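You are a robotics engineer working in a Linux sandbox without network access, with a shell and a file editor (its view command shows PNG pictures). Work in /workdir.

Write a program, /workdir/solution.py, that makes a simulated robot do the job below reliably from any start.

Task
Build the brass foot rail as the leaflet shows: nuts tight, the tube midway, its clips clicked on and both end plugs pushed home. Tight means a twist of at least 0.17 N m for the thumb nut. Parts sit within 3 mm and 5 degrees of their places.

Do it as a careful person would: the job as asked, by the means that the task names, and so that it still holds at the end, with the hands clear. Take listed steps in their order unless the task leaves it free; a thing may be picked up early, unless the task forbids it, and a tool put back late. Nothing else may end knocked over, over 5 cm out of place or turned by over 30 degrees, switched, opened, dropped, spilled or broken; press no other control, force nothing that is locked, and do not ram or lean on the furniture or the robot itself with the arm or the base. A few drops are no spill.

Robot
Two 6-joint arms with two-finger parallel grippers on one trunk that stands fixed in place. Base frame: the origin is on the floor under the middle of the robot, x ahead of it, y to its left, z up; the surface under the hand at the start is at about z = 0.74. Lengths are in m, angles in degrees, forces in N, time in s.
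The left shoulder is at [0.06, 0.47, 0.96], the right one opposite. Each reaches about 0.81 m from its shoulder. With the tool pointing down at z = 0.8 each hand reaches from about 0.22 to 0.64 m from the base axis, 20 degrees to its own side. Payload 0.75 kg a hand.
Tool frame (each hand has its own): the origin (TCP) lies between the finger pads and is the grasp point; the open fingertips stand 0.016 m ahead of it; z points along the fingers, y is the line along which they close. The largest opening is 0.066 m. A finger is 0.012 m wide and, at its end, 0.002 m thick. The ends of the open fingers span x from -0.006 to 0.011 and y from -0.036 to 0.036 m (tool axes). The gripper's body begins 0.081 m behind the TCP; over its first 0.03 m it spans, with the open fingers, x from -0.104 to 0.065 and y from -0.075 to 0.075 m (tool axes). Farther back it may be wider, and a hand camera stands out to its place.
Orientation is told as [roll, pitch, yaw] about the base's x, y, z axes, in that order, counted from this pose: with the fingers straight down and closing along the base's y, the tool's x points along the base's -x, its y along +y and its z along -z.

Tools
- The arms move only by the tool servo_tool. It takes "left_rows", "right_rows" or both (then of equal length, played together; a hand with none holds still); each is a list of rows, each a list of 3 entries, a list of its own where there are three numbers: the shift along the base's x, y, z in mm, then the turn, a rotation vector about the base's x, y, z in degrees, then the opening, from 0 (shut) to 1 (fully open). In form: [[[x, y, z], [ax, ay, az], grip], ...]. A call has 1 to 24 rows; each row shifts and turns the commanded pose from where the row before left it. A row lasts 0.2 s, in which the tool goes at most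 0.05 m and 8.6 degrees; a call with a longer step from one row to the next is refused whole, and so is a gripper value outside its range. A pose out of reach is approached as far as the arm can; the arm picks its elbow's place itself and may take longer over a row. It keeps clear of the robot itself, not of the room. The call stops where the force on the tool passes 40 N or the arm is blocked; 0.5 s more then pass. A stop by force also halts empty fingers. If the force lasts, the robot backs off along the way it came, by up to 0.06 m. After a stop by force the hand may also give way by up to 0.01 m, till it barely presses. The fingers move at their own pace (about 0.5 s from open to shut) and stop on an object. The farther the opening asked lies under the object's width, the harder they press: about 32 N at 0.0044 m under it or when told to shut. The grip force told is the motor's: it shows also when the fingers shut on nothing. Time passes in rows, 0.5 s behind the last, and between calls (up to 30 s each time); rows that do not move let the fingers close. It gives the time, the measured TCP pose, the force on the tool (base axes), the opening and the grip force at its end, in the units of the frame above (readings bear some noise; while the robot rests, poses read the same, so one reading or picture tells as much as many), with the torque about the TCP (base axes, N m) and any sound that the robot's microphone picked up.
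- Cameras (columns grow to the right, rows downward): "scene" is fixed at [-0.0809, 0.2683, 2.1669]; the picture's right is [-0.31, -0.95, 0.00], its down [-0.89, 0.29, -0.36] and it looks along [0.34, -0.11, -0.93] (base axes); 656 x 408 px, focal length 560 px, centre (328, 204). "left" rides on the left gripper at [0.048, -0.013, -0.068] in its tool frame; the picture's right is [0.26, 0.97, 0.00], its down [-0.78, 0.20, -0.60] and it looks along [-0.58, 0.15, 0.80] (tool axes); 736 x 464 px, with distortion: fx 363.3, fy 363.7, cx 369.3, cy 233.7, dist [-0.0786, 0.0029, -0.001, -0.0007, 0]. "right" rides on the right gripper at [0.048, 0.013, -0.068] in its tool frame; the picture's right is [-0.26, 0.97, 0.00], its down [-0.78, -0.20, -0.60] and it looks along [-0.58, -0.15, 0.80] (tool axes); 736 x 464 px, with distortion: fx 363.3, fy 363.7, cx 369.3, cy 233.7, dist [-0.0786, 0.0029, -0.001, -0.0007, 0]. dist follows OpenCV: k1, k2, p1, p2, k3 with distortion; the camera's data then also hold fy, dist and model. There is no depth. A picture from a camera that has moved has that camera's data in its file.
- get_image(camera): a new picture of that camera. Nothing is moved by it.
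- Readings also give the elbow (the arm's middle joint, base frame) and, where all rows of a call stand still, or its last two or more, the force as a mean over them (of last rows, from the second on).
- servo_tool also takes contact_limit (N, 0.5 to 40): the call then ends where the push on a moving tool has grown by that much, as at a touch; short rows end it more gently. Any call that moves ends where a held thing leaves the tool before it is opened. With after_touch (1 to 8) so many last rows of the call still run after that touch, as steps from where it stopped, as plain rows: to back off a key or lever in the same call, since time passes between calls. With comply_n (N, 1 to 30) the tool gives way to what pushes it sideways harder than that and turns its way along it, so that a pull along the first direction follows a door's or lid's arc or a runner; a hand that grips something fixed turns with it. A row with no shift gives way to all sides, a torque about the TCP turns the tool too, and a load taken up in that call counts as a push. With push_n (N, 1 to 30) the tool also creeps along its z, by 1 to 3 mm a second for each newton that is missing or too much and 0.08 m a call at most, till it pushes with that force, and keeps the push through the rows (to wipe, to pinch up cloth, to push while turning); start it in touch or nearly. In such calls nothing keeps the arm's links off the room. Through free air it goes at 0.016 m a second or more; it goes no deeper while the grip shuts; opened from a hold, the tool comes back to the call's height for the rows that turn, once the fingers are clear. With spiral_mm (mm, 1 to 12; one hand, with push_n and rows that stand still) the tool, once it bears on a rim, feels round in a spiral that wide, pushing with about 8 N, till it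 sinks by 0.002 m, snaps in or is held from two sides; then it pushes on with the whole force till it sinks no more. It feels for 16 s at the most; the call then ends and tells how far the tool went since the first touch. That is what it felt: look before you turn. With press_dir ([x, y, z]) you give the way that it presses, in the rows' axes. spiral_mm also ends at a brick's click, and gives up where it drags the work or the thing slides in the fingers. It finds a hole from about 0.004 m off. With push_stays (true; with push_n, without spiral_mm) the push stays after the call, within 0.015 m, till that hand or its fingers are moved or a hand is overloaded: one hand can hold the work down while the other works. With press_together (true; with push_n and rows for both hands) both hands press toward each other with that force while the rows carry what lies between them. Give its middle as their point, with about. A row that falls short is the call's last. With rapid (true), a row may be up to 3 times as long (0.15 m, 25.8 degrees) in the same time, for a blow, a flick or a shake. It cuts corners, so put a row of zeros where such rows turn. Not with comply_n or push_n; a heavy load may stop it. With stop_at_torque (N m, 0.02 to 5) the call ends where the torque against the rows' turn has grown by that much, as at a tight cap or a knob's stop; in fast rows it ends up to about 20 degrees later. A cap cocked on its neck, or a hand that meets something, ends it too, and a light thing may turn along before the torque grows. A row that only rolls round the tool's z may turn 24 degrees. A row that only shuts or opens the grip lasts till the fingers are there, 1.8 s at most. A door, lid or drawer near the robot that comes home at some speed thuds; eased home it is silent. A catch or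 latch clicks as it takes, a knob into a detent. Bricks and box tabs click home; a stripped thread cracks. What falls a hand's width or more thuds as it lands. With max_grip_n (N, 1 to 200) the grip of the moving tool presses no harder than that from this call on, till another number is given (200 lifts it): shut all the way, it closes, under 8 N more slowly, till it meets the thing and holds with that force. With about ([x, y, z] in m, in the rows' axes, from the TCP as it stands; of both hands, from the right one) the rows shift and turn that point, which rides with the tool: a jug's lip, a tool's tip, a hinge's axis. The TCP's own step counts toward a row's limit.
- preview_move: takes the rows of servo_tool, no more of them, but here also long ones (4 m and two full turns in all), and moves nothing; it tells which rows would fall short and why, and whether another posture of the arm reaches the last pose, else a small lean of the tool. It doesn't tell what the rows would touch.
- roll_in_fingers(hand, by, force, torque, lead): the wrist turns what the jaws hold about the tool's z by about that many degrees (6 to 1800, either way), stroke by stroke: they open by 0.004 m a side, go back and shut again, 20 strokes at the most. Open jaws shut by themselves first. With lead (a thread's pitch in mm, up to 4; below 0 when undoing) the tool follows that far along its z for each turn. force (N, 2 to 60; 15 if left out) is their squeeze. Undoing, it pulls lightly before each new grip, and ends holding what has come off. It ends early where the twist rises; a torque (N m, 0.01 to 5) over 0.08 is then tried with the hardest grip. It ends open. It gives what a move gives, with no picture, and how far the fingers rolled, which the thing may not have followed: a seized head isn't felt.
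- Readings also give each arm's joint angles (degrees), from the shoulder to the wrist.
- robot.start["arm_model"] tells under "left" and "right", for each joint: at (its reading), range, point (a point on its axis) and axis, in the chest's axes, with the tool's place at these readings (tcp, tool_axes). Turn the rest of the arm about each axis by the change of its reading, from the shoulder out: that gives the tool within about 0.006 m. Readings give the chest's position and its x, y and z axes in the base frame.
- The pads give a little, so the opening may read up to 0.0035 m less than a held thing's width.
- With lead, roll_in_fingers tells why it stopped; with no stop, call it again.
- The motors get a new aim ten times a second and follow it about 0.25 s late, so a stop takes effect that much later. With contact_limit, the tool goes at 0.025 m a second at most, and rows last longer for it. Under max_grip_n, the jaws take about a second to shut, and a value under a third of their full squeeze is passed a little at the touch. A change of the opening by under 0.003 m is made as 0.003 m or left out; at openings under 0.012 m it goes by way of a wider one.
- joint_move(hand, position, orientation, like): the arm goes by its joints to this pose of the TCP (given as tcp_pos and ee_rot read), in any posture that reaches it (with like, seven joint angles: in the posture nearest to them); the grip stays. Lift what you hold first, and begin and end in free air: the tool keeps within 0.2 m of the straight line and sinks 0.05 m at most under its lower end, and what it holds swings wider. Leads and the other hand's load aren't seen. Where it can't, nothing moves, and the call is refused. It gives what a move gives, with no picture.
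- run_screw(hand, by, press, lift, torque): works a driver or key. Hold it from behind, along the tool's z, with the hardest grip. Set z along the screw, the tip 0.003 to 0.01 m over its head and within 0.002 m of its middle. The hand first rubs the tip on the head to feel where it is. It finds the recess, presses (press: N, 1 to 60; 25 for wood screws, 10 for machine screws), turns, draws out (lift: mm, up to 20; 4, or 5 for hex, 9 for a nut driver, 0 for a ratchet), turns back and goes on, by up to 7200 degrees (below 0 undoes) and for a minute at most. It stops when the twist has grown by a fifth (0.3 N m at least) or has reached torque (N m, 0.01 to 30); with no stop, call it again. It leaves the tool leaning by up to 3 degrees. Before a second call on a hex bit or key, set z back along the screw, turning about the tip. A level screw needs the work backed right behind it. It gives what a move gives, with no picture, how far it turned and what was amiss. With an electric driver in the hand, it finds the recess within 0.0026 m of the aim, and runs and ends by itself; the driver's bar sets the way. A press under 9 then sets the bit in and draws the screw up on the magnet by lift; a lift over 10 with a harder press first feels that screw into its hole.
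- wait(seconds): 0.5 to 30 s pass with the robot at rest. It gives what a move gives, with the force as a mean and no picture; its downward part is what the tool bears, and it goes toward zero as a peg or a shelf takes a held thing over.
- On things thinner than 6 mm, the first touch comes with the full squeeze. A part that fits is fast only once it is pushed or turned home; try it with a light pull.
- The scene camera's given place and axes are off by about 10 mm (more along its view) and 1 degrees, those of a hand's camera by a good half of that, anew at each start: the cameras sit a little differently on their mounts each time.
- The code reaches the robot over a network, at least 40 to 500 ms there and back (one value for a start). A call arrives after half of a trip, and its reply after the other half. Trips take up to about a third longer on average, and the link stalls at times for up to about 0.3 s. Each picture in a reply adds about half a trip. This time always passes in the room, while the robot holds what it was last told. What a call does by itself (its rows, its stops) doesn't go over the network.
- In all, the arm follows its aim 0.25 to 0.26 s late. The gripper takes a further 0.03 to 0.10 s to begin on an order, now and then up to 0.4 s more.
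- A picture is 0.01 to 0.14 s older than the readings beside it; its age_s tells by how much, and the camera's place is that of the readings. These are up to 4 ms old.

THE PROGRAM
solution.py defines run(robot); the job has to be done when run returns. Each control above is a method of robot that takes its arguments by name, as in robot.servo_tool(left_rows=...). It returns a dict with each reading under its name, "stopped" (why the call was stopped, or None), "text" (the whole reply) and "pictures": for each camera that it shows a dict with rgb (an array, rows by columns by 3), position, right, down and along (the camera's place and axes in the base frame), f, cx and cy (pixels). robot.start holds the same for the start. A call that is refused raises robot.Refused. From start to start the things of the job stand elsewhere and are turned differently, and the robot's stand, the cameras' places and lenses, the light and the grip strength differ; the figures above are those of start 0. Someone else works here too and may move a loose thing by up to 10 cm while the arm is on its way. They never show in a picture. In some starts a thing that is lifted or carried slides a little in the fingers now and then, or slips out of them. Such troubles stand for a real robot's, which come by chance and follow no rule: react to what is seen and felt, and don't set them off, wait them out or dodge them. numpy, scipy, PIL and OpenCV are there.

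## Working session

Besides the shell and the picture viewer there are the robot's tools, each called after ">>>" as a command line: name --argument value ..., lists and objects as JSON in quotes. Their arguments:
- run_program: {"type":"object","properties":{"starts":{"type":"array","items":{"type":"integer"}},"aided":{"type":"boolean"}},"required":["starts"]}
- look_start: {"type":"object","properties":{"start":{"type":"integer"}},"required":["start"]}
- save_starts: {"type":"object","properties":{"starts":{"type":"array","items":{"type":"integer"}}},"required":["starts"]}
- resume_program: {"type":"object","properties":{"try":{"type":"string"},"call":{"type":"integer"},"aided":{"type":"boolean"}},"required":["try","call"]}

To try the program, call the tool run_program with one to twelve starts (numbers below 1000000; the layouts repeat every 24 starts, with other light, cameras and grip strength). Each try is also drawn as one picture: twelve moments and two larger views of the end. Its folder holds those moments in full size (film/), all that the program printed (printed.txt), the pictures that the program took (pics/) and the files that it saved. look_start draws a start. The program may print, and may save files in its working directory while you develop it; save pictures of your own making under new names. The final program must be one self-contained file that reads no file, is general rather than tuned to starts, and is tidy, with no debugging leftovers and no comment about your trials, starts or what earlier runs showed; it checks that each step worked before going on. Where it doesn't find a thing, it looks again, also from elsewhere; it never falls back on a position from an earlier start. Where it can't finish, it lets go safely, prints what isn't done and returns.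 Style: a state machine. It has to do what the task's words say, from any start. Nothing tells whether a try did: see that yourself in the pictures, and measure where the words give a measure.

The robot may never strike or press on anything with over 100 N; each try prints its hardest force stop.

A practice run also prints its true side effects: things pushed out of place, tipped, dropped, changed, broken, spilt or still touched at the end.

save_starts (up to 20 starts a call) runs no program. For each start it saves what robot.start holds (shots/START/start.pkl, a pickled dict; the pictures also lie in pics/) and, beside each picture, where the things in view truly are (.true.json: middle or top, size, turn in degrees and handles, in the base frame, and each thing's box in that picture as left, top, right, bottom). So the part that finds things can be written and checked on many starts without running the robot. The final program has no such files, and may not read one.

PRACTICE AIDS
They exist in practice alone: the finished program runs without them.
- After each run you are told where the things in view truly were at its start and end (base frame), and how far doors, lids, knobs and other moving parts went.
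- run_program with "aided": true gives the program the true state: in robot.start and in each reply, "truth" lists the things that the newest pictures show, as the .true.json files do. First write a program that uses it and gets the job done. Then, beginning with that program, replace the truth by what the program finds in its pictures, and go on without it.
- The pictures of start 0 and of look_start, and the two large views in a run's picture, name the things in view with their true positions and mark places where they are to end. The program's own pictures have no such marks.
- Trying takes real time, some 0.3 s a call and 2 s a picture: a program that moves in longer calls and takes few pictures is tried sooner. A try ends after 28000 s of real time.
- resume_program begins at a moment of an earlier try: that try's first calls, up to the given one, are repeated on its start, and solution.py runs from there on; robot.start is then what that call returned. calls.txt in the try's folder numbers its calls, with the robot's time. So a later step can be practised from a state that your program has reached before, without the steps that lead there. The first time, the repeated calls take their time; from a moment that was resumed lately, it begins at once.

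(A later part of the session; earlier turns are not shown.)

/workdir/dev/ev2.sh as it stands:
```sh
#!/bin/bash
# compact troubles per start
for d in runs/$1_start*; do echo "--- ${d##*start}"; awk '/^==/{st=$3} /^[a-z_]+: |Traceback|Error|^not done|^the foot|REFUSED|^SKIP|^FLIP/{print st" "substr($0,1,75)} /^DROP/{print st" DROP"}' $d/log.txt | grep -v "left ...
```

>>> run_program --starts '[116,117,118,119,100,115,113,106,120,121,122,101]' --aided true

```text
start 116: the program ran to its end; ended at 1881 s after 916 calls; force stops 0; side effects: none; picture: runs/037_start116/film.png
truly, at the start (base frame, m): oak block middle [0.4, 0.55, 0.749], turned -145.0 degrees; rail bracket middle [0.293, -0.368, 0.766], turned -2.0 degrees; oak block middle [0.338, 0.373, 0.749], turned 27.0 degrees; rail bracket middle [0.56, -0.27, 0.766], turned -132.0 degrees; brass tube middle [0.33, 0.07, 0.771], turned 180.0 degrees; end plug middle [0.615, -0.08, 0.762], turned -85.0 degrees; end plug middle [0.456, -0.212, 0.762], turned -68.0 degrees; thumb nut middle [0.55, 0.339, 0.746], turned 5.0 degrees; thumb nut middle [0.43, 0.007, 0.746], turned 28.0 degrees; thumb nut middle [0.418, 0.122, 0.746], turned 82.0 degrees; thumb nut middle [0.664, -0.202, 0.746], turned 179.0 degrees; saddle clip middle [0.484, 0.392, 0.757], turned -123.0 degrees; saddle clip middle [0.474, 0.332, 0.757], turned -100.0 degrees
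truly, at the end (base frame, m): oak block middle [0.51, -0.064, 0.771], turned -91.0 degrees; rail bracket middle [0.51, 0.205, 0.807], turned -91.0 degrees; oak block middle [0.509, 0.205, 0.771], turned -90.0 degrees; rail bracket middle [0.509, -0.066, 0.807], turned -90.0 degrees; brass tube middle [0.51, 0.069, 0.832], turned -2.0 degrees; end plug middle [0.509, -0.147, 0.832], turned 180.0 degrees; end plug middle [0.51, 0.286, 0.832], turned 0.0 degrees; saddle clip middle [0.509, -0.066, 0.84], turned 90.0 degrees; saddle clip middle [0.51, 0.205, 0.84], turned -91.0 degrees

start 117: the program ran to its end; ended at 1963 s after 967 calls; force stops 0; side effects: none; picture: runs/037_start117/film.png
truly, at the start (base frame, m): oak block middle [0.34, 0.435, 0.749], turned -100.0 degrees; rail bracket middle [0.308, -0.303, 0.766], turned -50.0 degrees; oak block middle [0.537, 0.351, 0.749], turned -167.0 degrees; rail bracket middle [0.517, -0.248, 0.766], turned -125.0 degrees; brass tube middle [0.33, 0.07, 0.771], turned -180.0 degrees; end plug middle [0.595, -0.051, 0.762], turned 148.0 degrees; end plug middle [0.666, -0.379, 0.762], turned 39.0 degrees; thumb nut middle [0.619, 0.049, 0.746], turned 165.0 degrees; thumb nut middle [0.388, 0.041, 0.746], turned -69.0 degrees; thumb nut middle [0.399, -0.047, 0.746], turned 94.0 degrees; thumb nut middle [0.275, 0.075, 0.746], turned -68.0 degrees; saddle clip middle [0.408, 0.166, 0.757], turned -40.0 degrees; saddle clip middle [0.545, 0.454, 0.757], turned -12.0 degrees
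truly, at the end (base frame, m): oak block middle [0.51, -0.064, 0.771], turned -91.0 degrees; rail bracket middle [0.509, -0.065, 0.807], turned 90.0 degrees; oak block middle [0.51, 0.206, 0.771], turned 90.0 degrees; rail bracket middle [0.509, 0.206, 0.807], turned -90.0 degrees; brass tube middle [0.509, 0.071, 0.832], turned 8.0 degrees; end plug middle [0.509, -0.146, 0.832], turned 0.0 degrees; end plug middle [0.509, 0.287, 0.832], turned 180.0 degrees; saddle clip middle [0.509, 0.206, 0.84], turned -90.0 degrees; saddle clip middle [0.509, -0.065, 0.84], turned -90.0 degrees

start 118: the program ran to its end; ended at 1753 s after 852 calls; force stops 0; side effects: none; picture: runs/037_start118/film.png
truly, at the start (base frame, m): oak block middle [0.364, 0.398, 0.749], turned -99.0 degrees; rail bracket middle [0.417, -0.206, 0.766], turned -2.0 degrees; oak block middle [0.443, 0.532, 0.749], turned -15.0 degrees; rail bracket middle [0.591, -0.231, 0.766], turned -163.0 degrees; brass tube middle [0.33, 0.07, 0.771], turned 180.0 degrees; end plug middle [0.606, -0.058, 0.762], turned 32.0 degrees; end plug middle [0.575, -0.329, 0.762], turned 52.0 degrees; thumb nut middle [0.377, 0.251, 0.746], turned 175.0 degrees; thumb nut middle [0.273, 0.303, 0.746], turned 167.0 degrees; thumb nut middle [0.258, 0.187, 0.746], turned 45.0 degrees; thumb nut middle [0.402, 0.032, 0.746], turned -69.0 degrees; saddle clip middle [0.481, 0.365, 0.757], turned 69.0 degrees; saddle clip middle [0.571, 0.457, 0.757], turned -110.0 degrees
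truly, at the end (base frame, m): oak block middle [0.509, 0.206, 0.771], turned -90.0 degrees; rail bracket middle [0.51, -0.065, 0.807], turned 90.0 degrees; oak block middle [0.509, -0.064, 0.771], turned 90.0 degrees; rail bracket middle [0.509, 0.206, 0.807], turned -90.0 degrees; brass tube middle [0.509, 0.07, 0.832], turned 1.0 degrees; end plug middle [0.51, -0.146, 0.832], turned -180.0 degrees; end plug middle [0.509, 0.287, 0.832], turned -180.0 degrees; saddle clip middle [0.509, 0.206, 0.84], turned 90.0 degrees; saddle clip middle [0.51, -0.065, 0.84], turned 90.0 degrees

start 119: the program ran to its end; ended at 2664 s after 1472 calls; force stops 0; side effects: rail leaflet on the floor; picture: runs/037_start119/film.png
truly, at the start (base frame, m): oak block middle [0.342, 0.397, 0.749], turned -84.0 degrees; rail bracket middle [0.331, -0.26, 0.766], turned 4.0 degrees; oak block middle [0.685, 0.373, 0.749], turned 142.0 degrees; rail bracket middle [0.404, -0.099, 0.766], turned -94.0 degrees; brass tube middle [0.33, 0.07, 0.771], turned 180.0 degrees; end plug middle [0.564, -0.196, 0.762], turned -24.0 degrees; end plug middle [0.505, -0.346, 0.762], turned 138.0 degrees; thumb nut middle [0.273, 0.299, 0.746], turned 177.0 degrees; thumb nut middle [0.437, 0.287, 0.746], turned -110.0 degrees; thumb nut middle [0.277, 0.018, 0.746], turned -44.0 degrees; thumb nut middle [0.589, -0.019, 0.746], turned -104.0 degrees; saddle clip middle [0.499, 0.365, 0.757], turned -131.0 degrees; saddle clip middle [0.424, 0.45, 0.757], turned -105.0 degrees
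truly, at the end (base frame, m): oak block middle [0.509, 0.206, 0.771], turned -90.0 degrees; rail bracket middle [0.509, 0.206, 0.807], turned -90.0 degrees; oak block middle [0.51, -0.065, 0.771], turned 90.0 degrees; rail bracket middle [0.509, -0.066, 0.807], turned -90.0 degrees; brass tube middle [0.509, 0.069, 0.832], turned -1.0 degrees; end plug middle [0.509, 0.285, 0.832], turned 0.0 degrees; thumb nut middle [0.51, 0.255, 0.792], turned -89.0 degrees; thumb nut middle [0.51, 0.155, 0.792], turned -106.0 degrees; thumb nut middle [0.51, -0.115, 0.792], turned 180.0 degrees; saddle clip middle [0.509, 0.206, 0.84], turned 91.0 degrees; saddle clip middle [0.509, -0.066, 0.84], turned 90.0 degrees

start 100: the program ran to its end; ended at 2093 s after 1168 calls; force stops 0; side effects: none; picture: runs/037_start100/film.png
truly, at the start (base frame, m): oak block middle [0.348, 0.383, 0.749], turned -83.0 degrees; rail bracket middle [0.326, -0.321, 0.766], turned -80.0 degrees; oak block middle [0.502, 0.324, 0.749], turned 85.0 degrees; rail bracket middle [0.459, -0.265, 0.766], turned -75.0 degrees; brass tube middle [0.38, 0.02, 0.771], turned -180.0 degrees; end plug middle [0.488, -0.123, 0.762], turned -152.0 degrees; end plug middle [0.617, -0.481, 0.762], turned -42.0 degrees; thumb nut middle [0.638, -0.052, 0.746], turned -129.0 degrees; thumb nut middle [0.657, -0.136, 0.746], turned 158.0 degrees; thumb nut middle [0.329, 0.141, 0.746], turned -108.0 degrees; thumb nut middle [0.32, -0.108, 0.746], turned 112.0 degrees; saddle clip middle [0.441, 0.042, 0.757], turned -22.0 degrees; saddle clip middle [0.554, 0.454, 0.757], turned 147.0 degrees
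truly, at the end (base frame, m): oak block middle [0.559, 0.156, 0.771], turned 90.0 degrees; rail bracket middle [0.56, 0.156, 0.807], turned -91.0 degrees; oak block middle [0.56, -0.115, 0.771], turned 90.0 degrees; rail bracket middle [0.56, -0.115, 0.807], turned -90.0 degrees; brass tube middle [0.56, 0.021, 0.832], turned 3.0 degrees; end plug middle [0.56, 0.238, 0.832], turned 0.0 degrees; end plug middle [0.559, -0.195, 0.832], turned 0.0 degrees; thumb nut middle [0.56, 0.205, 0.792], turned 92.0 degrees; thumb nut middle [0.56, 0.105, 0.792], turned 42.0 degrees; saddle clip middle [0.56, -0.115, 0.84], turned -90.0 degrees; saddle clip middle [0.56, 0.156, 0.84], turned 89.0 degrees

start 115: the program ran to its end; ended at 2622 s after 1412 calls; force stops 0; side effects: none; picture: runs/037_start115/film.png
truly, at the start (base frame, m): oak block middle [0.389, 0.366, 0.749], turned -95.0 degrees; rail bracket middle [0.414, -0.427, 0.766], turned 90.0 degrees; oak block middle [0.623, 0.303, 0.749], turned -104.0 degrees; rail bracket middle [0.529, -0.366, 0.766], turned -7.0 degrees; brass tube middle [0.43, -0.03, 0.771], turned -180.0 degrees; end plug middle [0.755, -0.223, 0.762], turned 75.0 degrees; end plug middle [0.589, -0.441, 0.762], turned -164.0 degrees; thumb nut middle [0.534, 0.075, 0.746], turned -150.0 degrees; thumb nut middle [0.53, 0.137, 0.746], turned -153.0 degrees; thumb nut middle [0.378, 0.131, 0.746], turned 5.0 degrees; thumb nut middle [0.663, -0.278, 0.746], turned -46.0 degrees; saddle clip middle [0.534, 0.202, 0.757], turned -52.0 degrees; saddle clip middle [0.501, 0.399, 0.757], turned 41.0 degrees
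truly, at the end (base frame, m): oak block middle [0.61, -0.165, 0.771], turned -90.0 degrees; rail bracket middle [0.609, 0.106, 0.807], turned 90.0 degrees; oak block middle [0.61, 0.105, 0.771], turned 90.0 degrees; rail bracket middle [0.609, -0.166, 0.807], turned -90.0 degrees; brass tube middle [0.609, -0.03, 0.832], turned -1.0 degrees; end plug middle [0.609, -0.247, 0.832], turned 0.0 degrees; end plug middle [0.609, 0.186, 0.832], turned 0.0 degrees; thumb nut middle [0.61, 0.055, 0.792], turned -172.0 degrees; thumb nut middle [0.61, 0.155, 0.792], turned 109.0 degrees; saddle clip middle [0.609, 0.106, 0.84], turned -90.0 degrees; saddle clip middle [0.609, -0.166, 0.84], turned -90.0 degrees

start 113: the program ran to its end; ended at 1919 s after 964 calls; force stops 0; side effects: none; picture: runs/037_start113/film.png
truly, at the start (base frame, m): oak block middle [0.333, 0.488, 0.749], turned 113.0 degrees; rail bracket middle [0.318, -0.221, 0.766], turned 22.0 degrees; oak block middle [0.56, 0.376, 0.749], turned -56.0 degrees; rail bracket middle [0.47, -0.229, 0.766], turned 68.0 degrees; brass tube middle [0.33, 0.07, 0.771], turned 180.0 degrees; end plug middle [0.727, -0.176, 0.762], turned 83.0 degrees; end plug middle [0.559, -0.353, 0.762], turned 51.0 degrees; thumb nut middle [0.404, 0.113, 0.746], turned 177.0 degrees; thumb nut middle [0.379, 0.239, 0.746], turned 12.0 degrees; thumb nut middle [0.594, 0.181, 0.746], turned -70.0 degrees; thumb nut middle [0.616, -0.231, 0.746], turned 90.0 degrees; saddle clip middle [0.413, 0.169, 0.757], turned 78.0 degrees; saddle clip middle [0.432, 0.456, 0.757], turned -84.0 degrees
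truly, at the end (base frame, m): oak block middle [0.51, -0.064, 0.771], turned 89.0 degrees; rail bracket middle [0.51, 0.205, 0.807], turned -90.0 degrees; oak block middle [0.509, 0.206, 0.771], turned -90.0 degrees; rail bracket middle [0.509, -0.065, 0.807], turned 90.0 degrees; brass tube middle [0.51, 0.07, 0.832], turned 4.0 degrees; end plug middle [0.511, 0.287, 0.832], turned 180.0 degrees; end plug middle [0.509, -0.146, 0.832], turned 0.0 degrees; thumb nut middle [0.51, -0.015, 0.792], turned -144.0 degrees; thumb nut middle [0.51, 0.255, 0.792], turned -100.0 degrees; thumb nut middle [0.51, 0.155, 0.792], turned -136.0 degrees; thumb nut middle [0.51, -0.115, 0.792], turned -42.0 degrees; saddle clip middle [0.509, -0.065, 0.84], turned -90.0 degrees; saddle clip middle [0.51, 0.205, 0.84], turned -90.0 degrees

start 106: the program ran to its end; ended at 2361 s after 1418 calls; force stops 0; side effects: none; picture: runs/037_start106/film.png
truly, at the start (base frame, m): oak block middle [0.407, 0.362, 0.749], turned 87.0 degrees; rail bracket middle [0.644, -0.363, 0.766], turned 140.0 degrees; oak block middle [0.503, 0.306, 0.749], turned -96.0 degrees; rail bracket middle [0.392, -0.36, 0.766], turned -115.0 degrees; brass tube middle [0.43, -0.03, 0.771], turned 180.0 degrees; end plug middle [0.683, -0.202, 0.762], turned -1.0 degrees; end plug middle [0.63, -0.519, 0.762], turned 93.0 degrees; thumb nut middle [0.568, 0.215, 0.746], turned -159.0 degrees; thumb nut middle [0.496, -0.199, 0.746], turned -153.0 degrees; thumb nut middle [0.503, 0.2, 0.746], turned -27.0 degrees; thumb nut middle [0.51, -0.086, 0.746], turned -22.0 degrees; saddle clip middle [0.699, 0.307, 0.757], turned -172.0 degrees; saddle clip middle [0.699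, 0.473, 0.757], turned 130.0 degrees
truly, at the end (base frame, m): oak block middle [0.609, -0.165, 0.771], turned 90.0 degrees; rail bracket middle [0.609, -0.165, 0.807], turned 90.0 degrees; oak block middle [0.61, 0.106, 0.771], turned -91.0 degrees; rail bracket middle [0.61, 0.106, 0.807], turned -91.0 degrees; brass tube middle [0.61, -0.03, 0.832], turned 0.0 degrees; end plug middle [0.61, 0.186, 0.832], turned 180.0 degrees; end plug middle [0.609, -0.247, 0.832], turned 0.0 degrees; thumb nut middle [0.61, 0.155, 0.792], turned -138.0 degrees; saddle clip middle [0.609, -0.165, 0.84], turned 90.0 degrees; saddle clip middle [0.61, 0.106, 0.84], turned 89.0 degrees

start 120: the program ran to its end; ended at 1940 s after 985 calls; force stops 0; side effects: none; picture: runs/037_start120/film.png
truly, at the start (base frame, m): oak block middle [0.361, 0.494, 0.749], turned -170.0 degrees; rail bracket middle [0.354, -0.321, 0.766], turned 84.0 degrees; oak block middle [0.481, 0.334, 0.749], turned -6.0 degrees; rail bracket middle [0.634, -0.275, 0.766], turned -19.0 degrees; brass tube middle [0.33, 0.07, 0.771], turned 180.0 degrees; end plug middle [0.494, -0.229, 0.762], turned 51.0 degrees; end plug middle [0.545, -0.39, 0.762], turned -135.0 degrees; thumb nut middle [0.263, 0.152, 0.746], turned 33.0 degrees; thumb nut middle [0.62, -0.119, 0.746], turned 6.0 degrees; thumb nut middle [0.414, -0.075, 0.746], turned 20.0 degrees; thumb nut middle [0.434, 0.203, 0.746], turned -53.0 degrees; saddle clip middle [0.638, 0.413, 0.757], turned -98.0 degrees; saddle clip middle [0.549, 0.537, 0.757], turned 62.0 degrees; leaflet middle [0.778, 0.14, 0.873], turned -100.0 degrees
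truly, at the end (base frame, m): oak block middle [0.51, -0.064, 0.771], turned -91.0 degrees; rail bracket middle [0.51, -0.066, 0.807], turned -90.0 degrees; oak block middle [0.509, 0.205, 0.771], turned -90.0 degrees; rail bracket middle [0.509, 0.206, 0.807], turned 90.0 degrees; brass tube middle [0.51, 0.071, 0.832], turned 2.0 degrees; end plug middle [0.51, -0.146, 0.832], turned -180.0 degrees; end plug middle [0.509, 0.287, 0.832], turned 0.0 degrees; saddle clip middle [0.51, -0.066, 0.84], turned -90.0 degrees; saddle clip middle [0.509, 0.206, 0.84], turned -91.0 degrees

start 121: the program ran to its end; ended at 2447 s after 1318 calls; force stops 0; side effects: none; picture: runs/037_start121/film.png
truly, at the start (base frame, m): oak block middle [0.303, 0.236, 0.749], turned -103.0 degrees; rail bracket middle [0.385, -0.436, 0.766], turned -131.0 degrees; oak block middle [0.68, 0.263, 0.749], turned 65.0 degrees; rail bracket middle [0.591, -0.26, 0.766], turned 92.0 degrees; brass tube middle [0.33, -0.13, 0.771], turned 180.0 degrees; end plug middle [0.695, -0.419, 0.762], turned -55.0 degrees; end plug middle [0.589, -0.46, 0.762], turned 131.0 degrees; thumb nut middle [0.272, -0.131, 0.746], turned 173.0 degrees; thumb nut middle [0.434, -0.025, 0.746], turned 12.0 degrees; thumb nut middle [0.385, -0.303, 0.746], turned 61.0 degrees; thumb nut middle [0.39, -0.021, 0.746], turned -111.0 degrees; saddle clip middle [0.396, 0.189, 0.757], turned -173.0 degrees; saddle clip middle [0.419, 0.272, 0.757], turned 134.0 degrees; leaflet middle [0.749, -0.065, 0.873], turned -93.0 degrees
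truly, at the end (base frame, m): oak block middle [0.509, -0.264, 0.771], turned 90.0 degrees; rail bracket middle [0.509, -0.266, 0.807], turned -90.0 degrees; oak block middle [0.51, 0.006, 0.771], turned -90.0 degrees; rail bracket middle [0.51, 0.006, 0.807], turned 91.0 degrees; brass tube middle [0.51, -0.13, 0.832], turned -16.0 degrees; end plug middle [0.509, -0.346, 0.832], turned 180.0 degrees; end plug middle [0.51, 0.086, 0.832], turned 179.0 degrees; thumb nut middle [0.51, -0.045, 0.792], turned 103.0 degrees; thumb nut middle [0.51, 0.055, 0.792], turned -85.0 degrees; thumb nut middle [0.51, -0.215, 0.792], turned -81.0 degrees; saddle clip middle [0.51, 0.006, 0.84], turned -89.0 degrees; saddle clip middle [0.509, -0.266, 0.84], turned -90.0 degrees

start 122: the program ran to its end; ended at 1839 s after 977 calls; force stops 0; side effects: none; picture: runs/037_start122/film.png
truly, at the start (base frame, m): oak block middle [0.326, 0.455, 0.749], turned 113.0 degrees; rail bracket middle [0.449, -0.229, 0.766], turned 75.0 degrees; oak block middle [0.502, 0.378, 0.749], turned 70.0 degrees; rail bracket middle [0.328, -0.254, 0.766], turned 72.0 degrees; brass tube middle [0.33, 0.07, 0.771], turned 180.0 degrees; end plug middle [0.581, -0.042, 0.762], turned -64.0 degrees; end plug middle [0.449, -0.358, 0.762], turned -28.0 degrees; thumb nut middle [0.266, 0.194, 0.746], turned -82.0 degrees; thumb nut middle [0.275, -0.018, 0.746], turned 13.0 degrees; thumb nut middle [0.576, 0.133, 0.746], turned 53.0 degrees; thumb nut middle [0.387, 0.011, 0.746], turned 61.0 degrees; saddle clip middle [0.427, 0.212, 0.757], turned 56.0 degrees; saddle clip middle [0.671, 0.495, 0.757], turned -96.0 degrees
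truly, at the end (base frame, m): oak block middle [0.51, -0.064, 0.771], turned -90.0 degrees; rail bracket middle [0.509, -0.064, 0.807], turned 90.0 degrees; oak block middle [0.509, 0.205, 0.771], turned -90.0 degrees; rail bracket middle [0.509, 0.205, 0.807], turned -90.0 degrees; brass tube middle [0.509, 0.07, 0.832], turned -4.0 degrees; end plug middle [0.588, -0.076, 0.758], turned -18.0 degrees; end plug middle [0.509, -0.156, 0.831], turned 3.0 degrees; saddle clip middle [0.509, 0.205, 0.84], turned 90.0 degrees; saddle clip middle [0.509, -0.064, 0.84], turned 90.0 degrees

start 101: the program ran to its end; ended at 2013 s after 1023 calls; force stops 0; side effects: none; picture: runs/037_start101/film.png
truly, at the start (base frame, m): oak block middle [0.313, 0.477, 0.749], turned -124.0 degrees; rail bracket middle [0.492, -0.405, 0.766], turned -30.0 degrees; oak block middle [0.471, 0.505, 0.749], turned -6.0 degrees; rail bracket middle [0.375, -0.257, 0.766], turned 172.0 degrees; brass tube middle [0.33, 0.07, 0.771], turned 180.0 degrees; end plug middle [0.596, -0.159, 0.762], turned -148.0 degrees; end plug middle [0.377, -0.427, 0.762], turned -115.0 degrees; thumb nut middle [0.356, 0.375, 0.746], turned -14.0 degrees; thumb nut middle [0.4, 0.11, 0.746], turned 100.0 degrees; thumb nut middle [0.444, -0.033, 0.746], turned 59.0 degrees; thumb nut middle [0.382, -0.02, 0.746], turned -1.0 degrees; saddle clip middle [0.6, 0.246, 0.757], turned -40.0 degrees; saddle clip middle [0.653, 0.341, 0.757], turned -77.0 degrees
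truly, at the end (base frame, m): oak block middle [0.51, -0.064, 0.771], turned -90.0 degrees; rail bracket middle [0.51, -0.064, 0.807], turned -89.0 degrees; oak block middle [0.51, 0.206, 0.771], turned -90.0 degrees; rail bracket middle [0.509, 0.206, 0.807], turned 90.0 degrees; brass tube middle [0.51, 0.07, 0.832], turned 2.0 degrees; end plug middle [0.509, 0.286, 0.832], turned -180.0 degrees; end plug middle [0.51, -0.147, 0.832], turned -180.0 degrees; saddle clip middle [0.509, 0.206, 0.84], turned 90.0 degrees; saddle clip middle [0.51, -0.064, 0.84], turned 91.0 degrees
```

```bash
cd /workdir && dev/ev2.sh 037 2>&1 | cut -c1-220 | head -150; for s in 116 117 118 119 100 115 113 106 120 121 122 101; do echo == $s; tail -3 runs/037_start$s/printed.txt | cut -c1-200; done
```

```text
--- 100
nut6 insert: the nut does not go into its place;plug12 insert: the hand does not get to where it is sent;plug12 the foot rail is built;

--- 101
nut4 fetch: the fingers missed the nut;nut6 FLIP for stud -0.185;nut7 fetch: the nut can't be made out in the fingers;nut7 tighten: the nut is upside down;plug12 the foot rail is built;

--- 106
plug12 the foot rail is built;

--- 113
nut6 FLIP for stud -0.185;nut7 tighten: the nut is upside down;nut7 fetch: the nut can't be made out in the fingers;plug11 insert: the hand does not get to where it is sent;plug12 the foot rail is built;

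--- 115
plug12 the foot rail is built;

--- 116
nut6 FLIP for stud 0.085;nut7 tighten: the nut is upside down;plug12 the foot rail is built;

--- 117
nut6 FLIP for stud 0.085;nut7 tighten: the nut is upside down;nut7 insert: the nut does not go into its place;plug12 the foot rail is built;

--- 118
nut6 FLIP for stud 0.085;nut7 tighten: the nut is upside down;clip10 fetch: the clip is not where it was;plug12 the foot rail is built;

--- 119
call clear: the nut is not where it was;block0 insert: the block can't be made out in the fingers;nut6 FLIP for stud 0.185;nut7 fetch: the hand has no room at the nut;nut7 fetch: the nut can't be made out in the fingers;

--- 120
nut6 FLIP for stud -0.185;nut7 fetch: the hand does not get to where it is sent;nut7 tighten: the nut is upside down;clip10 fetch: no clip can be picked up;plug12 the foot rail is built;

--- 121
nut6 FLIP for stud 0.085;nut7 fetch: the nut gets no nearer to its place;nut7 insert: the nut does not go into its place;nut7 tighten: the nut is upside down;nut7 insert: the nut does not go into its place;plug12 fetch: 

--- 122
nut6 FLIP for stud -0.185;nut7 tighten: the nut is upside down;9x plug12 fetch: no plug can be picked up;plug12 not done: tube, plug, plug;

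== 116
== 117
== 118
== 119
== 100
== 115
== 113
== 106
== 120
== 121
== 122
== 101
```

```bash
cd /workdir && grep -n "" runs/037_start119/log.txt | sed -n '/FLIP/,$p' | cut -c1-200 | head -150
```

```text
392:FLIP for stud 0.185
393:== fetch nut7 call 596 clock 1096 cpu 85 n 164
394:leg nut [0.44 0.29 0.75] left 165 22 9.7 [0.42 0.21 0.75]
395:  approach nut left 0.73 [-0.44  0.2  -0.01  0.02 -0.02  0.86]
396:  at [-0.6  -0.68 -0.49  0.31  0.08 -0.2 ]
397:  width 0.0202 [-0.08 -0.9  -0.63 -0.17  0.14  0.38]
398:    trial 0.15 0.7 [-0.93  0.12  0.82 -0.29 -1.43  0.1 ]
399:    trial 1.5 0.71 [-1.13  0.22  1.18 -0.15 -1.85  0.18]
400:  hold nut 0.7 [-0.93  0.12  0.82 -0.29 -1.43  0.1 ] width 0.0202
401:    trial 0.15 0.71 [-0.18  0.03  0.24  0.02 -0.33  0.03]
402:    trial 1.5 0.71 [-0.38  0.11  0.58  0.27 -0.71  0.06]
403:  hold nut 0.71 [-0.18  0.03  0.24  0.02 -0.33  0.03] width 0.0202
404:  put down [-0.01 -0.35 -0.46 -0.17 -0.09  0.15]
405:== fetch nut7 call 610 clock 1120 cpu 91 n 164
406:leg nut [0.42 0.21 0.75] left 135 22 8.4 [0.5  0.48 0.75]
407:  approach nut left 0.64 [-0.9   0.98 -0.   -0.96  0.   -2.78]
408:  at [ 0.85 -0.74 -0.2   0.01 -0.13  0.25]
409:  width 0.0209 [ 0.05 -1.05 -0.4   0.    0.15  0.26]
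410:    trial 0.15 0.82 [-0.13  0.18  0.91  0.08  1.11 -0.12]
411:    trial 1.5 0.83 [-0.2   0.19  1.06  0.06  1.21 -0.22]
412:  hold nut 0.82 [-0.13  0.18  0.91  0.08  1.11 -0.12] width 0.0209
413:    trial 0.15 0.45 [-0.16  0.    0.16 -0.04  0.14  0.03]
414:    trial 1.5 0.67 [-5.11  1.24 12.12  0.2   5.34 -0.23]
415:    trial 2.5 0.67 [-5.69  1.41 13.24  0.2   5.17 -0.37]
416:  hold nut 0.67 [-5.11  1.24 12.12  0.2   5.34 -0.23] width 0.0209
417:  put down [-3.78  0.82 -4.55  0.34  0.62 -0.61]
418:== fetch nut7 call 630 clock 1156 cpu 95 n 164
419:leg nut [0.5  0.48 0.75] left -46 22 2.4 None
420:  approach nut left 0.37 [-5.77 16.49 -2.03  1.06 -4.8  -5.14]
421:fetch: the hand has no room at the nut
422:== recover nut7 call 633 clock 1165 cpu 97 n 164
423:== find_parts nut7 call 633 clock 1165 cpu 97 n 164
424:== clear nut7 call 633 clock 1165 cpu 97 n 164
425:== fetch nut7 call 633 clock 1165 cpu 99 n 164
426:leg nut [0.49 0.5  0.75] left -51 22 3.8 None
427:  approach nut left 0.24 [ 0.02 -0.    0.06  0.    0.01  0.  ]
428:  approach nut left 0.34 [ 0.86 -1.62  0.    0.52 -0.14 -3.54]
429:  at [ 0.48 -0.4   1.45 -0.2   0.2  -0.04]
430:  width 0.02 [ 0.24  0.33  0.94  0.22 -0.1   0.1 ]
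431:    trial 0.15 0.25 [0. 0. 0. 0. 0. 0.]
432:    trial 1.5 0.25 [ 2.75 -0.02 -0.05  0.11  2.35 -0.15]
433:    trial 2.5 0.28 [-5.12 -0.71 11.04 -0.09  1.47  0.19]
434:  hold nut 0.25 [0. 0. 0. 0. 0. 0.] width 0.02
435:fetch: the nut can't be made out in the fingers
436:== recover nut7 call 644 clock 1183 cpu 101 n 164
437:    trial 0.15 0.15 [0. 0. 0. 0. 0. 0.]
438:    trial 1.5 0.2 [0. 0. 0. 0. 0. 0.]
439:    trial 2.5 0.13 [0. 0. 0. 0. 0. 0.]
440:  hold nut 0.15 [0. 0. 0. 0. 0. 0.] width 0.02
441:  put down [ 3.02 -0.6  10.73 -0.51 -0.75 -0.28]
442:== find_parts nut7 call 652 clock 1198 cpu 103 n 164
443:== clear nut7 call 652 clock 1198 cpu 103 n 164
444:== fetch nut7 call 652 clock 1198 cpu 104 n 164
445:leg nut [0.58 0.42 0.74] left 0 22 0.0 None
446:  approach nut left 0.26 [ 5.76 -4.59 -0.01  0.    0.   -0.  ]
447:  approach nut left 0.34 [ 5.39  2.23 -0.01  0.    0.   -0.  ]
448:  at [ 0.78  0.86  1.08  0.04 -0.42 -0.1 ]
449:  width 0.0118 [ 0.57  0.65  0.07  0.1  -0.13 -0.11]
450:fetch: the fingers missed the nut
451:== recover nut7 call 662 clock 1214 cpu 105 n 164
452:== find_parts nut7 call 662 clock 1214 cpu 105 n 164
453:search ['nut']
454:  new nut 1 0.56 [586.86 422.47 749.9 ] [0.26 0.96 0.01] [([0.581, 0.425, 0.75], -16.0, 90, [0.736, 0.765])]
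455:  examine nut [586.86 422.47 749.9 ] 3 pictures 2 options [([0.581, 0.425, 0.75], -16.0, 90, [0.736, 0.765])]
456:    option nut [585.28 416.68 749.87] [0.26 0.96 0.01] [0.74 0.82 0.54] [43 38 99] -> [585.22 417.09 747.59] [0.28 0.96 0.01]
457:    option nut [587.63 422.54 740.02] [0. 0. 1.] [0.26 0.32 0.18] [104  95 118] -> [587.13 422.46 740.02] [ 0. -0.  1.]
458:    option nut [585.28 416.68 749.87] [0.26 0.96 0.01] [0.74 0.82 0.54] [43 38 99] -> [585.22 417.09 747.59] [0.28 0.96 0.01]
459:  new nut 3 0.55 [586.9  422.85 747.63] [0.28 0.96 0.01] [([0.581, 0.425, 0.75], -16.0, 90, [0.736, 0.765])]
460:== clear nut7 call 672 clock 1227 cpu 107 n 176
461:== fetch nut7 call 672 clock 1227 cpu 108 n 176
462:leg nut [0.59 0.42 0.75] left -60 22 3.9 None
463:  approach nut left 0.51 [-0.24 -0.36 -0.26 -0.18 -1.68  0.24]
464:  at [ 1.01  0.46  2.13 -0.28 -0.17  0.53]
465:  width 0.0203 [-2.63  1.71  1.41  0.02  0.67  0.25]
466:    trial 0.15 0.69 [ 0.1   0.02 -1.17  0.42  0.16 -0.73]
467:    trial 1.5 0.75 [ 1.6   0.26 -3.35  0.19  1.41 -0.36]
468:  hold nut 0.69 [ 0.1   0.02 -1.17  0.42  0.16 -0.73] width 0.0203
469:== insert nut7 call 683 clock 1244 cpu 110 n 176
470:    trial 0.15 0.67 [ 0.52 -0.06 -0.49 -0.06  0.18  0.11]
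471:    trial 1.5 0.74 [ 1.92  0.14 -2.67 -0.3   1.27  0.58]
472:  hold nut 0.67 [ 0.52 -0.06 -0.49 -0.06  0.18  0.11] width 0.0203
473:    trial 0.15 0.52 [-0.05 -0.02 -0.15  0.02  0.23 -0.06]
474:    trial 1.5 0.61 [ 1.73  0.18 -2.56 -0.3   1.68  0.56]
475:  hold nut 0.52 [-0.05 -0.02 -0.15  0.02  0.23 -0.06] width 0.0203
476:  settled [-0.51  0.03 16.71 -0.04 -0.04 -0.2 ]
477:  entered [ 0.53  1.06 13.38 -0.03 -0.27 -0.35]
478:    trial 0.15 0.64 [ 0.28 -0.02 -0.52  0.05  0.34 -0.1 ]
479:    trial 1.5 0.75 [ 1.74  0.08 -2.46  0.    1.67  0.03]
480:  hold nut 0.75 [ 1.74  0.08 -2.46  0.    1.67  0.03] width 0.0202
481:  miss [ 3.5  -1.89 13.61] 1.8086111979099886 want 7.600000000000001
482:    trial 0.15 0.66 [ 0.01  0.07 -0.01 -0.05 -0.18  0.1 ]
483:    trial 1.5 0.69 [-0.05  0.08  0.01 -0.1  -0.42  0.24]
484:  hold nut 0.66 [ 0.01  0.07 -0.01 -0.05 -0.18  0.1 ] width 0.0202
485:  settled [-0.34 -1.51 17.32  0.06  0.02 -0.1 ]
486:  entered [-0.02 -0.39 13.29  0.   -0.13 -0.33]
487:    trial 0.15 0.63 [-0.07  0.02 -0.   -0.02 -0.06 -0.  ]
488:    trial 1.5 0.67 [ 0.14 -0.03 -0.08  0.02  0.82  0.01]
489:  hold nut 0.63 [-0.07  0.02 -0.   -0.02 -0.06 -0.  ] width 0.0202
490:  miss [-0.67  0.   13.71] 0.32674181797379975 want 7.600000000000001
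491:    trial 0.15 0.66 [ 0.03  0.02  0.01 -0.02 -0.01 -0.02]
492:    trial 1.5 0.68 [ 0.08  0.05  0.01  0.04  0.28 -0.07]
493:  hold nut 0.66 [ 0.03  0.02  0.01 -0.02 -0.01 -0.02] width 0.0202
494:  settled [-1.59  0.46 16.35  0.07  0.23 -0.09]
495:  entered [-0.29  1.18  7.96  0.43 -0.24  0.06]
496:    trial 0.15 0.64 [-0.05 -0.    0.01 -0.02 -0.15 -0.01]
497:    trial 1.5 0.64 [-0.09 -0.03  0.04 -0.02 -0.34 -0.01]
498:  hold nut 0.64 [-0.05 -0.    0.01 -0.02 -0.15 -0.01] width 0.0202
499:  miss [1.04 0.19 8.12] 0.3765039882058492 want 7.600000000000001
500:  check nut [('board', 0.41), ('block', 0.57), ('bracket', 0.58), ('nut', 0.68), ('nut', 0.61)] [ 0.16  0.16 -0.03] 0.21041257914445705
501:== tighten nut7 call 710 clock 1280 cpu 114 n 176
502:stroke left -12 93 258 1.1
503:  check nut [('board', 0.71), ('block', 0.47), ('bracket', 0.6), ('nut', 0.67), ('nut', 0.71)] [0.38 0.38 0.45] 0.4258081729744407
504:  height 0.5 turns 0.0 [([0.51, 0.255, 0.792], 128.0, 180, [0.786, 0.798])]
505:  straddle [-1.34 -0.7  -0.26  0.14  0.21  0.04]
506:    stroke 165 of 165 0.2 from [-1.34 -0.7  -0.26] w 0.0208 M [-0.08 -0.11  0.14] end [ 0.48  0.94 -0.49]
507:    stroke 165 of 165 0.2 from [-1.16  1.15 -1.05] w 0.0202 M [-0.06 -0.09  0.13] end [ 0.38  0.65 -0.24]
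508:    stroke 164 of 165 0.2 from [-0.63 -0.16 -0.97] w 0.0209 M [-0.09 -0.08  0.13] end [ 0.17  0.82 -1.27]
509:    stroke 164 of 165 0.2 from [ 0.08 -0.   -0.8 ] w 0.0202 M [-0.06 -0.05  0.17] end [-0.33 -0.17 -1.13]
510:    stroke 165 of 165 0.2 from [-0.92  0.24 -0.46] w 0.0209 M [-0.07 -0.05  0.15] end [ 0.4   0.3  -0.26]
511:    stroke 165 of 165 0.2 from [-0.52  0.71 -1.29] w 0.0203 M [-0.03 -0.04  0.14] end [ 0.46 -0.15 -1.43]
512:    stroke 165 of 165 0.2 from [-0.04 -0.87 -1.27] w 0.0206 M [-0.08 -0.05  0.13] end [ 0.14 -0.08 -1.67]
513:    stroke 164 of 165 0.2 from [-0.63 -0.37 -0.71] w 0.0208 M [-0.05 -0.04  0.18] end [ 0.86  0.27 -0.8 ]
514:  check nut [('board', 0.71), ('block', 0.47), ('bracket', 0.61), ('nut', 0.67), ('nut', 0.74)] [-0.12 -0.08 -0.3 ] 0.45125873005293865
515:  height -0.3 turns 3.66 [([0.51, 0.254, 0.792], -109.0, 180, [0.786, 0.798])]
516:  straddle [ 1.96 -1.51  1.67  0.11 -0.    0.13]
517:    stroke 165 of 165 0.2 from [ 0.98 -0.07  0.97] w 0.0202 M [-0.06 -0.04  0.15] end [-0.86 -0.39  0.64]
518:    stroke 165 of 165 0.2 from [-0.93 -0.46  0.39] w 0.0208 M [-0.07 -0.1   0.15] end [ 0.73  0.44 -0.02]
519:    stroke 164 of 165 0.2 from [-0.64  0.15  1.23] w 0.0204 M [-0.04 -0.04  0.19] end [0.06 0.1  0.86]
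520:    stroke 165 of 165 0.2 from [ 0.37 -0.66  0.18] w 0.0206 M [-0.05 -0.07  0.15] end [-0.29  0.36  0.28]
521:    stroke 165 of 165 0.2 from [-0.01  0.8   1.76] w 0.0208 M [-0.06 -0.08  0.17] end [0.84 0.32 1.34]
522:    stroke 165 of 165 0.2 from [ 1.28 -0.5   1.91] w 0.0202 M [-0.07 -0.04  0.17] end [-0.88  0.04  1.59]
523:    stroke 164 of 165 0.2 from [-0.04  0.69  1.75] w 0.0209 M [-0.11 -0.01  0.15] end [1.18 0.26 1.14]
524:    stroke 165 of 165 0.2 from [ 1.59 -0.05 -1.49] w 0.0203 M [-0.08 -0.03  0.15] end [-0.78  0.25 -1.5 ]
525:  check nut [('board', 0.72), ('block', 0.49), ('bracket', 0.62), ('nut', 0.67), ('nut', 0.73)] [ 0.03 -0.55  0.31] 0.34191090383465805
526:  height 0.3 turns 7.31 [([0.511, 0.255, 0.792], 8.0, 180, [0.786, 0.798])]
527:  straddle [ 0.31 -0.53  0.82 -0.17 -0.31 -0.31]
528:    stroke 60 of 60 0.3 from [ 0.31 -0.53  0.82] w 0.0203 M [-0.06 -0.1   0.14] end [0.43 0.25 0.69]
529:    stroke 60 of 60 0.28 from [-0.54  0.62  0.11] w 0.0209 M [ 0.03 -0.09  0.07] end [0.45 0.63 0.11]
530:    stroke 60 of 60 0.24 from [0.28 0.89 0.53] w 0.0203 M [-0.01 -0.1   0.07] end [-0.24  0.99  0.59]
531:    stroke 60 of 60 0.2 from [ 0.08  0.23 -0.28] w 0.0205 M [ 0.01 -0.17  0.09] end [ 0.17  0.57 -0.1 ]
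532:    stroke 60 of 60 0.18 from [-1.01  1.26 -0.38] w 0.0209 M [-0.01 -0.1   0.11] end [-0.62  1.55  0.11]
533:tighten: the nut is upside down
534:== recover nut7 call 775 clock 1466 cpu 118 n 176
535:== find_parts nut7 call 775 clock 1466 cpu 118 n 176
536:== clear nut7 call 775 clock 1466 cpu 118 n 176
537:== fetch nut7 call 775 clock 1466 cpu 121 n 176
538:leg nut [0.51 0.25 0.8 ] left -120 22 8.2 [0.52 0.42 0.75]
539:  approach nut left 0.74 [ 0.01  0.8  -0.06  0.17  0.06  0.55]
540:  at [ 0.33 -0.04  0.03 -0.04 -0.21  0.08]
541:  width 0.0206 [ 0.5  -0.21  0.41 -0.13 -0.19  0.08]
```

View /workdir/runs/037_start119/film.png

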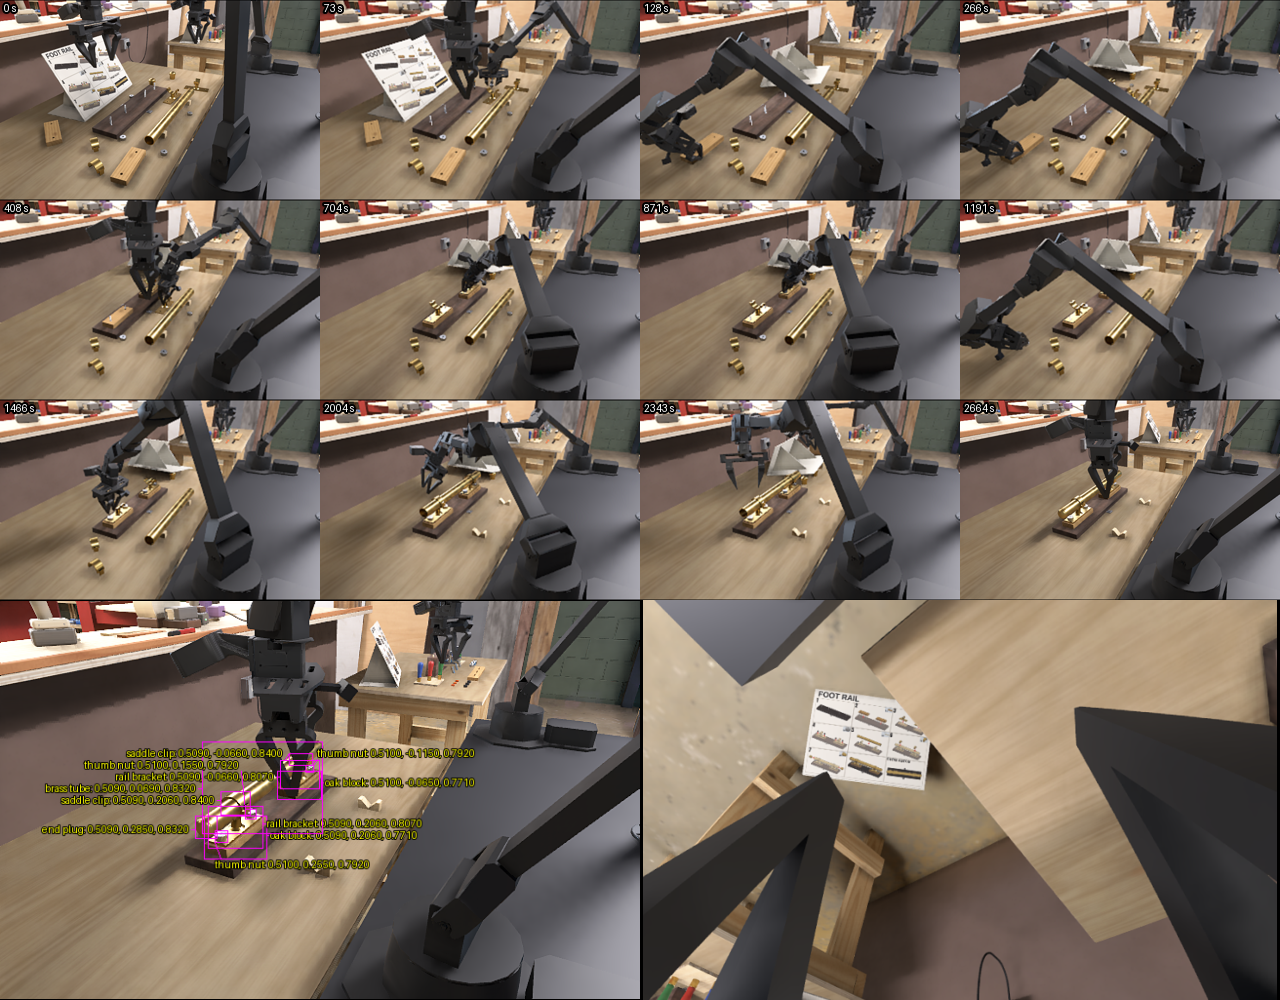

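```bash
cd /workdir && head -90 runs/037_start119/log.txt | cut -c1-240; sed -n 20,75p runs/037_start119/calls.txt | cut -c1-200; ls runs/037_start119 | head -30
```

```text
== find_board  call 0 clock 0 cpu 1 n 62
fingers left [0.78 0.71] [ 2.8   1.28  3.66  0.15 -0.21 -0.3 ]
fingers right [0.79 0.76] [-6.57 -0.17 10.64 -0.46 -0.16  0.54]
from above [('board', 0.73), ('tube', 0.61), ('leaflet', 0.44)]
  new nut 1 0.78 [441.2  288.31 746.02] [-0. -0.  1.] [([0.437, 0.287, 0.746], -110.0, 0, [0.74, 0.752])]
  new bracket 1 0.75 [404.13 -96.96 766.  ] [ 0. -0.  1.] [([0.404, -0.099, 0.766], -94.0, 0, [0.74, 0.792])]
  new clip 1 0.75 [505.3  366.38 757.14] [-0. -0.  1.] [([0.499, 0.365, 0.757], -131.0, 0, [0.74, 0.774])]
  new block 1 0.78 [693.26 372.47 749.07] [-0. -0.  1.] [([0.685, 0.373, 0.749], 142.0, 0, [0.74, 0.759])]
  new nut 1 0.76 [590.45 -20.52 746.02] [-0. -0.  1.] [([0.589, -0.019, 0.746], -104.0, 0, [0.74, 0.752])]
  new plug 1 0.69 [ 564.05 -197.65  762.49] [-0. -0.  1.] [([0.564, -0.196, 0.762], -24.0, 0, [0.74, 0.785])]
  new block 1 0.76 [348.23 397.36 749.06] [ 0. -0.  1.] [([0.342, 0.397, 0.749], -84.0, 0, [0.74, 0.759])]
  new clip 1 0.7 [430.7  450.12 757.15] [-0. -0.  1.] [([0.424, 0.45, 0.757], -105.0, 0, [0.74, 0.774])]
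  new nut 1 0.69 [277.65 298.91 746.02] [-0. -0.  1.] [([0.273, 0.299, 0.746], 177.0, 0, [0.74, 0.752])]
  new bracket 1 0.75 [ 332.29 -261.04  766.  ] [-0.  0.  1.] [([0.331, -0.26, 0.766], 4.0, 0, [0.74, 0.792])]
  new plug 1 0.79 [ 505.57 -348.34  762.5 ] [0. 0. 1.] [([0.505, -0.346, 0.762], 138.0, 0, [0.74, 0.785])]
  new nut 1 0.72 [280.04  16.85 746.02] [ 0. -0.  1.] [([0.277, 0.018, 0.746], -44.0, 0, [0.74, 0.752])]
== find_parts  call 24 clock 32 cpu 9 n 158
== clear  call 24 clock 32 cpu 9 n 158
clearing Drag nut [ 0.59 -0.02  0.74] right 3.2
  new nut 1 0.64 [628.23 -72.72 746.07] [-0. -0.  1.] [([0.625, -0.069, 0.746], -84.0, 0, [0.74, 0.752])]
  approach nut right 0.0 [ 0.15  0.01 -0.01 -0.    0.   -0.  ]
  approach nut right 0.0 [ 0.18 -0.01 -0.01 -0.    0.   -0.  ]
clear: the nut is not where it was
== recover  call 29 clock 50 cpu 19 n 164
== find_parts  call 29 clock 50 cpu 19 n 164
== clear  call 29 clock 50 cpu 19 n 164
clearing Leg nut [ 0.63 -0.07  0.74] right 5.2
  approach nut right 0.6 [ 0.46 -0.38  0.03  0.   -0.    0.  ]
  at [-0.24 -0.76  1.47  0.02 -0.22 -0.28]
  width 0.0209 [ 0.11  0.31  1.97  0.21 -0.17 -0.18]
    trial 0.15 0.66 [-1.69 -0.1   0.66 -0.12  0.67  0.1 ]
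    trial 1.5 0.67 [-1.81 -0.11  0.89 -0.11  0.62  0.21]
  hold nut 0.66 [-1.69 -0.1   0.66 -0.12  0.67  0.1 ] width 0.0209
    trial 0.15 0.8 [ 0.2  -0.14  0.14  0.26  0.24 -0.14]
    trial 1.5 0.81 [ 0.18 -0.25  0.24  0.44  0.34 -0.28]
  hold nut 0.8 [ 0.2  -0.14  0.14  0.26  0.24 -0.14] width 0.0209
  put down [ 0.64  0.89  0.44  0.09  0.18 -0.41]
== clear  call 43 clock 75 cpu 23 n 164
== fetch block0 call 43 clock 75 cpu 26 n 164
leg block [0.69 0.37 0.74] left -40 50 5.8 None
  approach block left 0.71 [-0.87  3.49  0.02  0.01  0.02  0.59]
  at [-0.31  0.61  0.51 -0.03  0.09 -0.16]
  width 0.0494 [ 0.17  1.32  0.12 -0.09  0.14  0.17]
    trial 0.15 0.53 [-0.73 -0.02 -0.2  -0.28 -0.16  0.63]
    trial 1.5 0.53 [-0.75 -0.05 -0.21 -0.29 -0.18  0.69]
  hold block 0.53 [-0.73 -0.02 -0.2  -0.28 -0.16  0.63] width 0.0494
== insert block0 call 55 clock 95 cpu 27 n 164
    trial 0.15 0.58 [ 0.08 -0.1  -0.15  0.17  0.07  0.07]
    trial 1.5 0.61 [ 0.45 -0.33 -0.68  0.75  0.22 -0.01]
  hold block 0.58 [ 0.08 -0.1  -0.15  0.17  0.07  0.07] width 0.0494
    trial 0.15 0.46 [ 0.01 -0.09 -0.18  0.13 -0.03  0.01]
    trial 1.5 0.47 [ 0.42 -0.21 -0.79  0.57  0.09 -0.05]
  hold block 0.46 [ 0.01 -0.09 -0.18  0.13 -0.03  0.01] width 0.0494
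  settled [ 1.31  1.84 41.02  0.22  0.04  0.11]
  entered [ 2.09  1.5  39.12 -0.16 -0.31 -0.01]
    trial 0.15 0.09 [-0.   -0.    0.01  0.   -0.    0.  ]
    trial 1.5 0.23 [-0.   -0.    0.01  0.   -0.    0.  ]
    trial 2.5 0.22 [-0.   -0.    0.01  0.   -0.    0.  ]
  hold block 0.23 [-0.   -0.    0.01  0.   -0.    0.  ] width 0.0494
insert: the block can't be made out in the fingers
== recover block0 call 67 clock 112 cpu 29 n 164
    trial 0.15 0.42 [-3.76 -0.11 -3.22  0.65 -7.24 -0.67]
    trial 1.5 0.43 [-4.17 -0.04 -4.06  0.61 -7.9  -0.63]
  hold block 0.42 [-3.76 -0.11 -3.22  0.65 -7.24 -0.67] width 0.0494
  gone plug [ 0.51 -0.35  0.74] 0.0 0.79401565
  put down [-2.94  0.33 -1.02  0.53  0.44 -0.61]
== find_parts block0 call 76 clock 130 cpu 31 n 164
search ['plug']
search ['plug']
search ['plug']
search ['plug']
search ['plug']
search ['plug']
  gone plug [ 0.57 -0.2   0.74] 0.0 0.0
search ['plug']
search ['plug']
search ['plug']
  gone nut [ 0.47 -0.24  0.74] 0.1 1.0
search ['nut', 'plug']
search ['nut', 'plug']
search ['nut', 'plug']
search ['nut', 'plug']
search ['nut', 'plug']
search ['nut', 'plug']
search ['nut', 'plug']
search ['nut', 'plug']
search ['nut', 'plug']
search ['nut', 'plug']
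search ['nut', 'plug']
  new nut 1 0.43 [ 216.23 -233.28  746.02] [0. 0. 1.] []
20 28.9 s get_image
21 29.5 s get_image
22 32.0 s servo_tool
23 32.1 s get_image
24 32.7 s get_image
25 44.2 s servo_tool
26 47.7 s servo_tool
27 47.8 s get_image
28 49.9 s servo_tool
29 50.0 s get_image
30 54.1 s joint_move
31 55.8 s servo_tool
32 55.9 s get_image
33 57.7 s servo_tool
34 58.9 s servo_tool
35 60.1 s servo_tool
36 62.1 s servo_tool
37 62.2 s get_image
38 67.6 s servo_tool
39 67.8 s get_image
40 69.6 s servo_tool
41 71.2 s servo_tool
42 72.8 s servo_tool
43 74.8 s servo_tool
44 80.6 s servo_tool
45 81.4 s joint_move
46 85.6 s servo_tool
47 85.7 s get_image
48 87.6 s servo_tool
49 88.8 s servo_tool
50 90.0 s servo_tool
51 91.2 s servo_tool
52 92.5 s servo_tool
53 93.7 s servo_tool
54 95.3 s servo_tool
55 95.6 s get_image
56 100.7 s servo_tool
57 100.8 s get_image
58 102.5 s servo_tool
59 102.6 s get_image
60 104.1 s servo_tool
61 105.3 s servo_tool
62 106.5 s servo_tool
63 107.8 s servo_tool
64 109.0 s servo_tool
65 110.2 s servo_tool
66 112.0 s servo_tool
67 112.1 s get_image
68 114.0 s servo_tool
69 115.4 s joint_move
70 121.4 s servo_tool
71 123.2 s servo_tool
72 123.3 s get_image
73 125.3 s servo_tool
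74 127.2 s servo_tool
75 128.4 s servo_tool
calls.txt
film
film.png
log.txt
pics
printed.txt
rec.pkl
solution.py
state_0.pkl
state_1009.pkl
state_1017.pkl
state_1093.pkl
state_1106.pkl
state_1121.pkl
state_1130.pkl
state_1198.pkl
state_1210.pkl
state_1224.pkl
state_1227.pkl
state_1305.pkl
state_1319.pkl
state_1333.pkl
state_1341.pkl
state_1351.pkl
state_1352.pkl
state_1355.pkl
state_1358.pkl
state_1361.pkl
state_1378.pkl
state_1394.pkl
```

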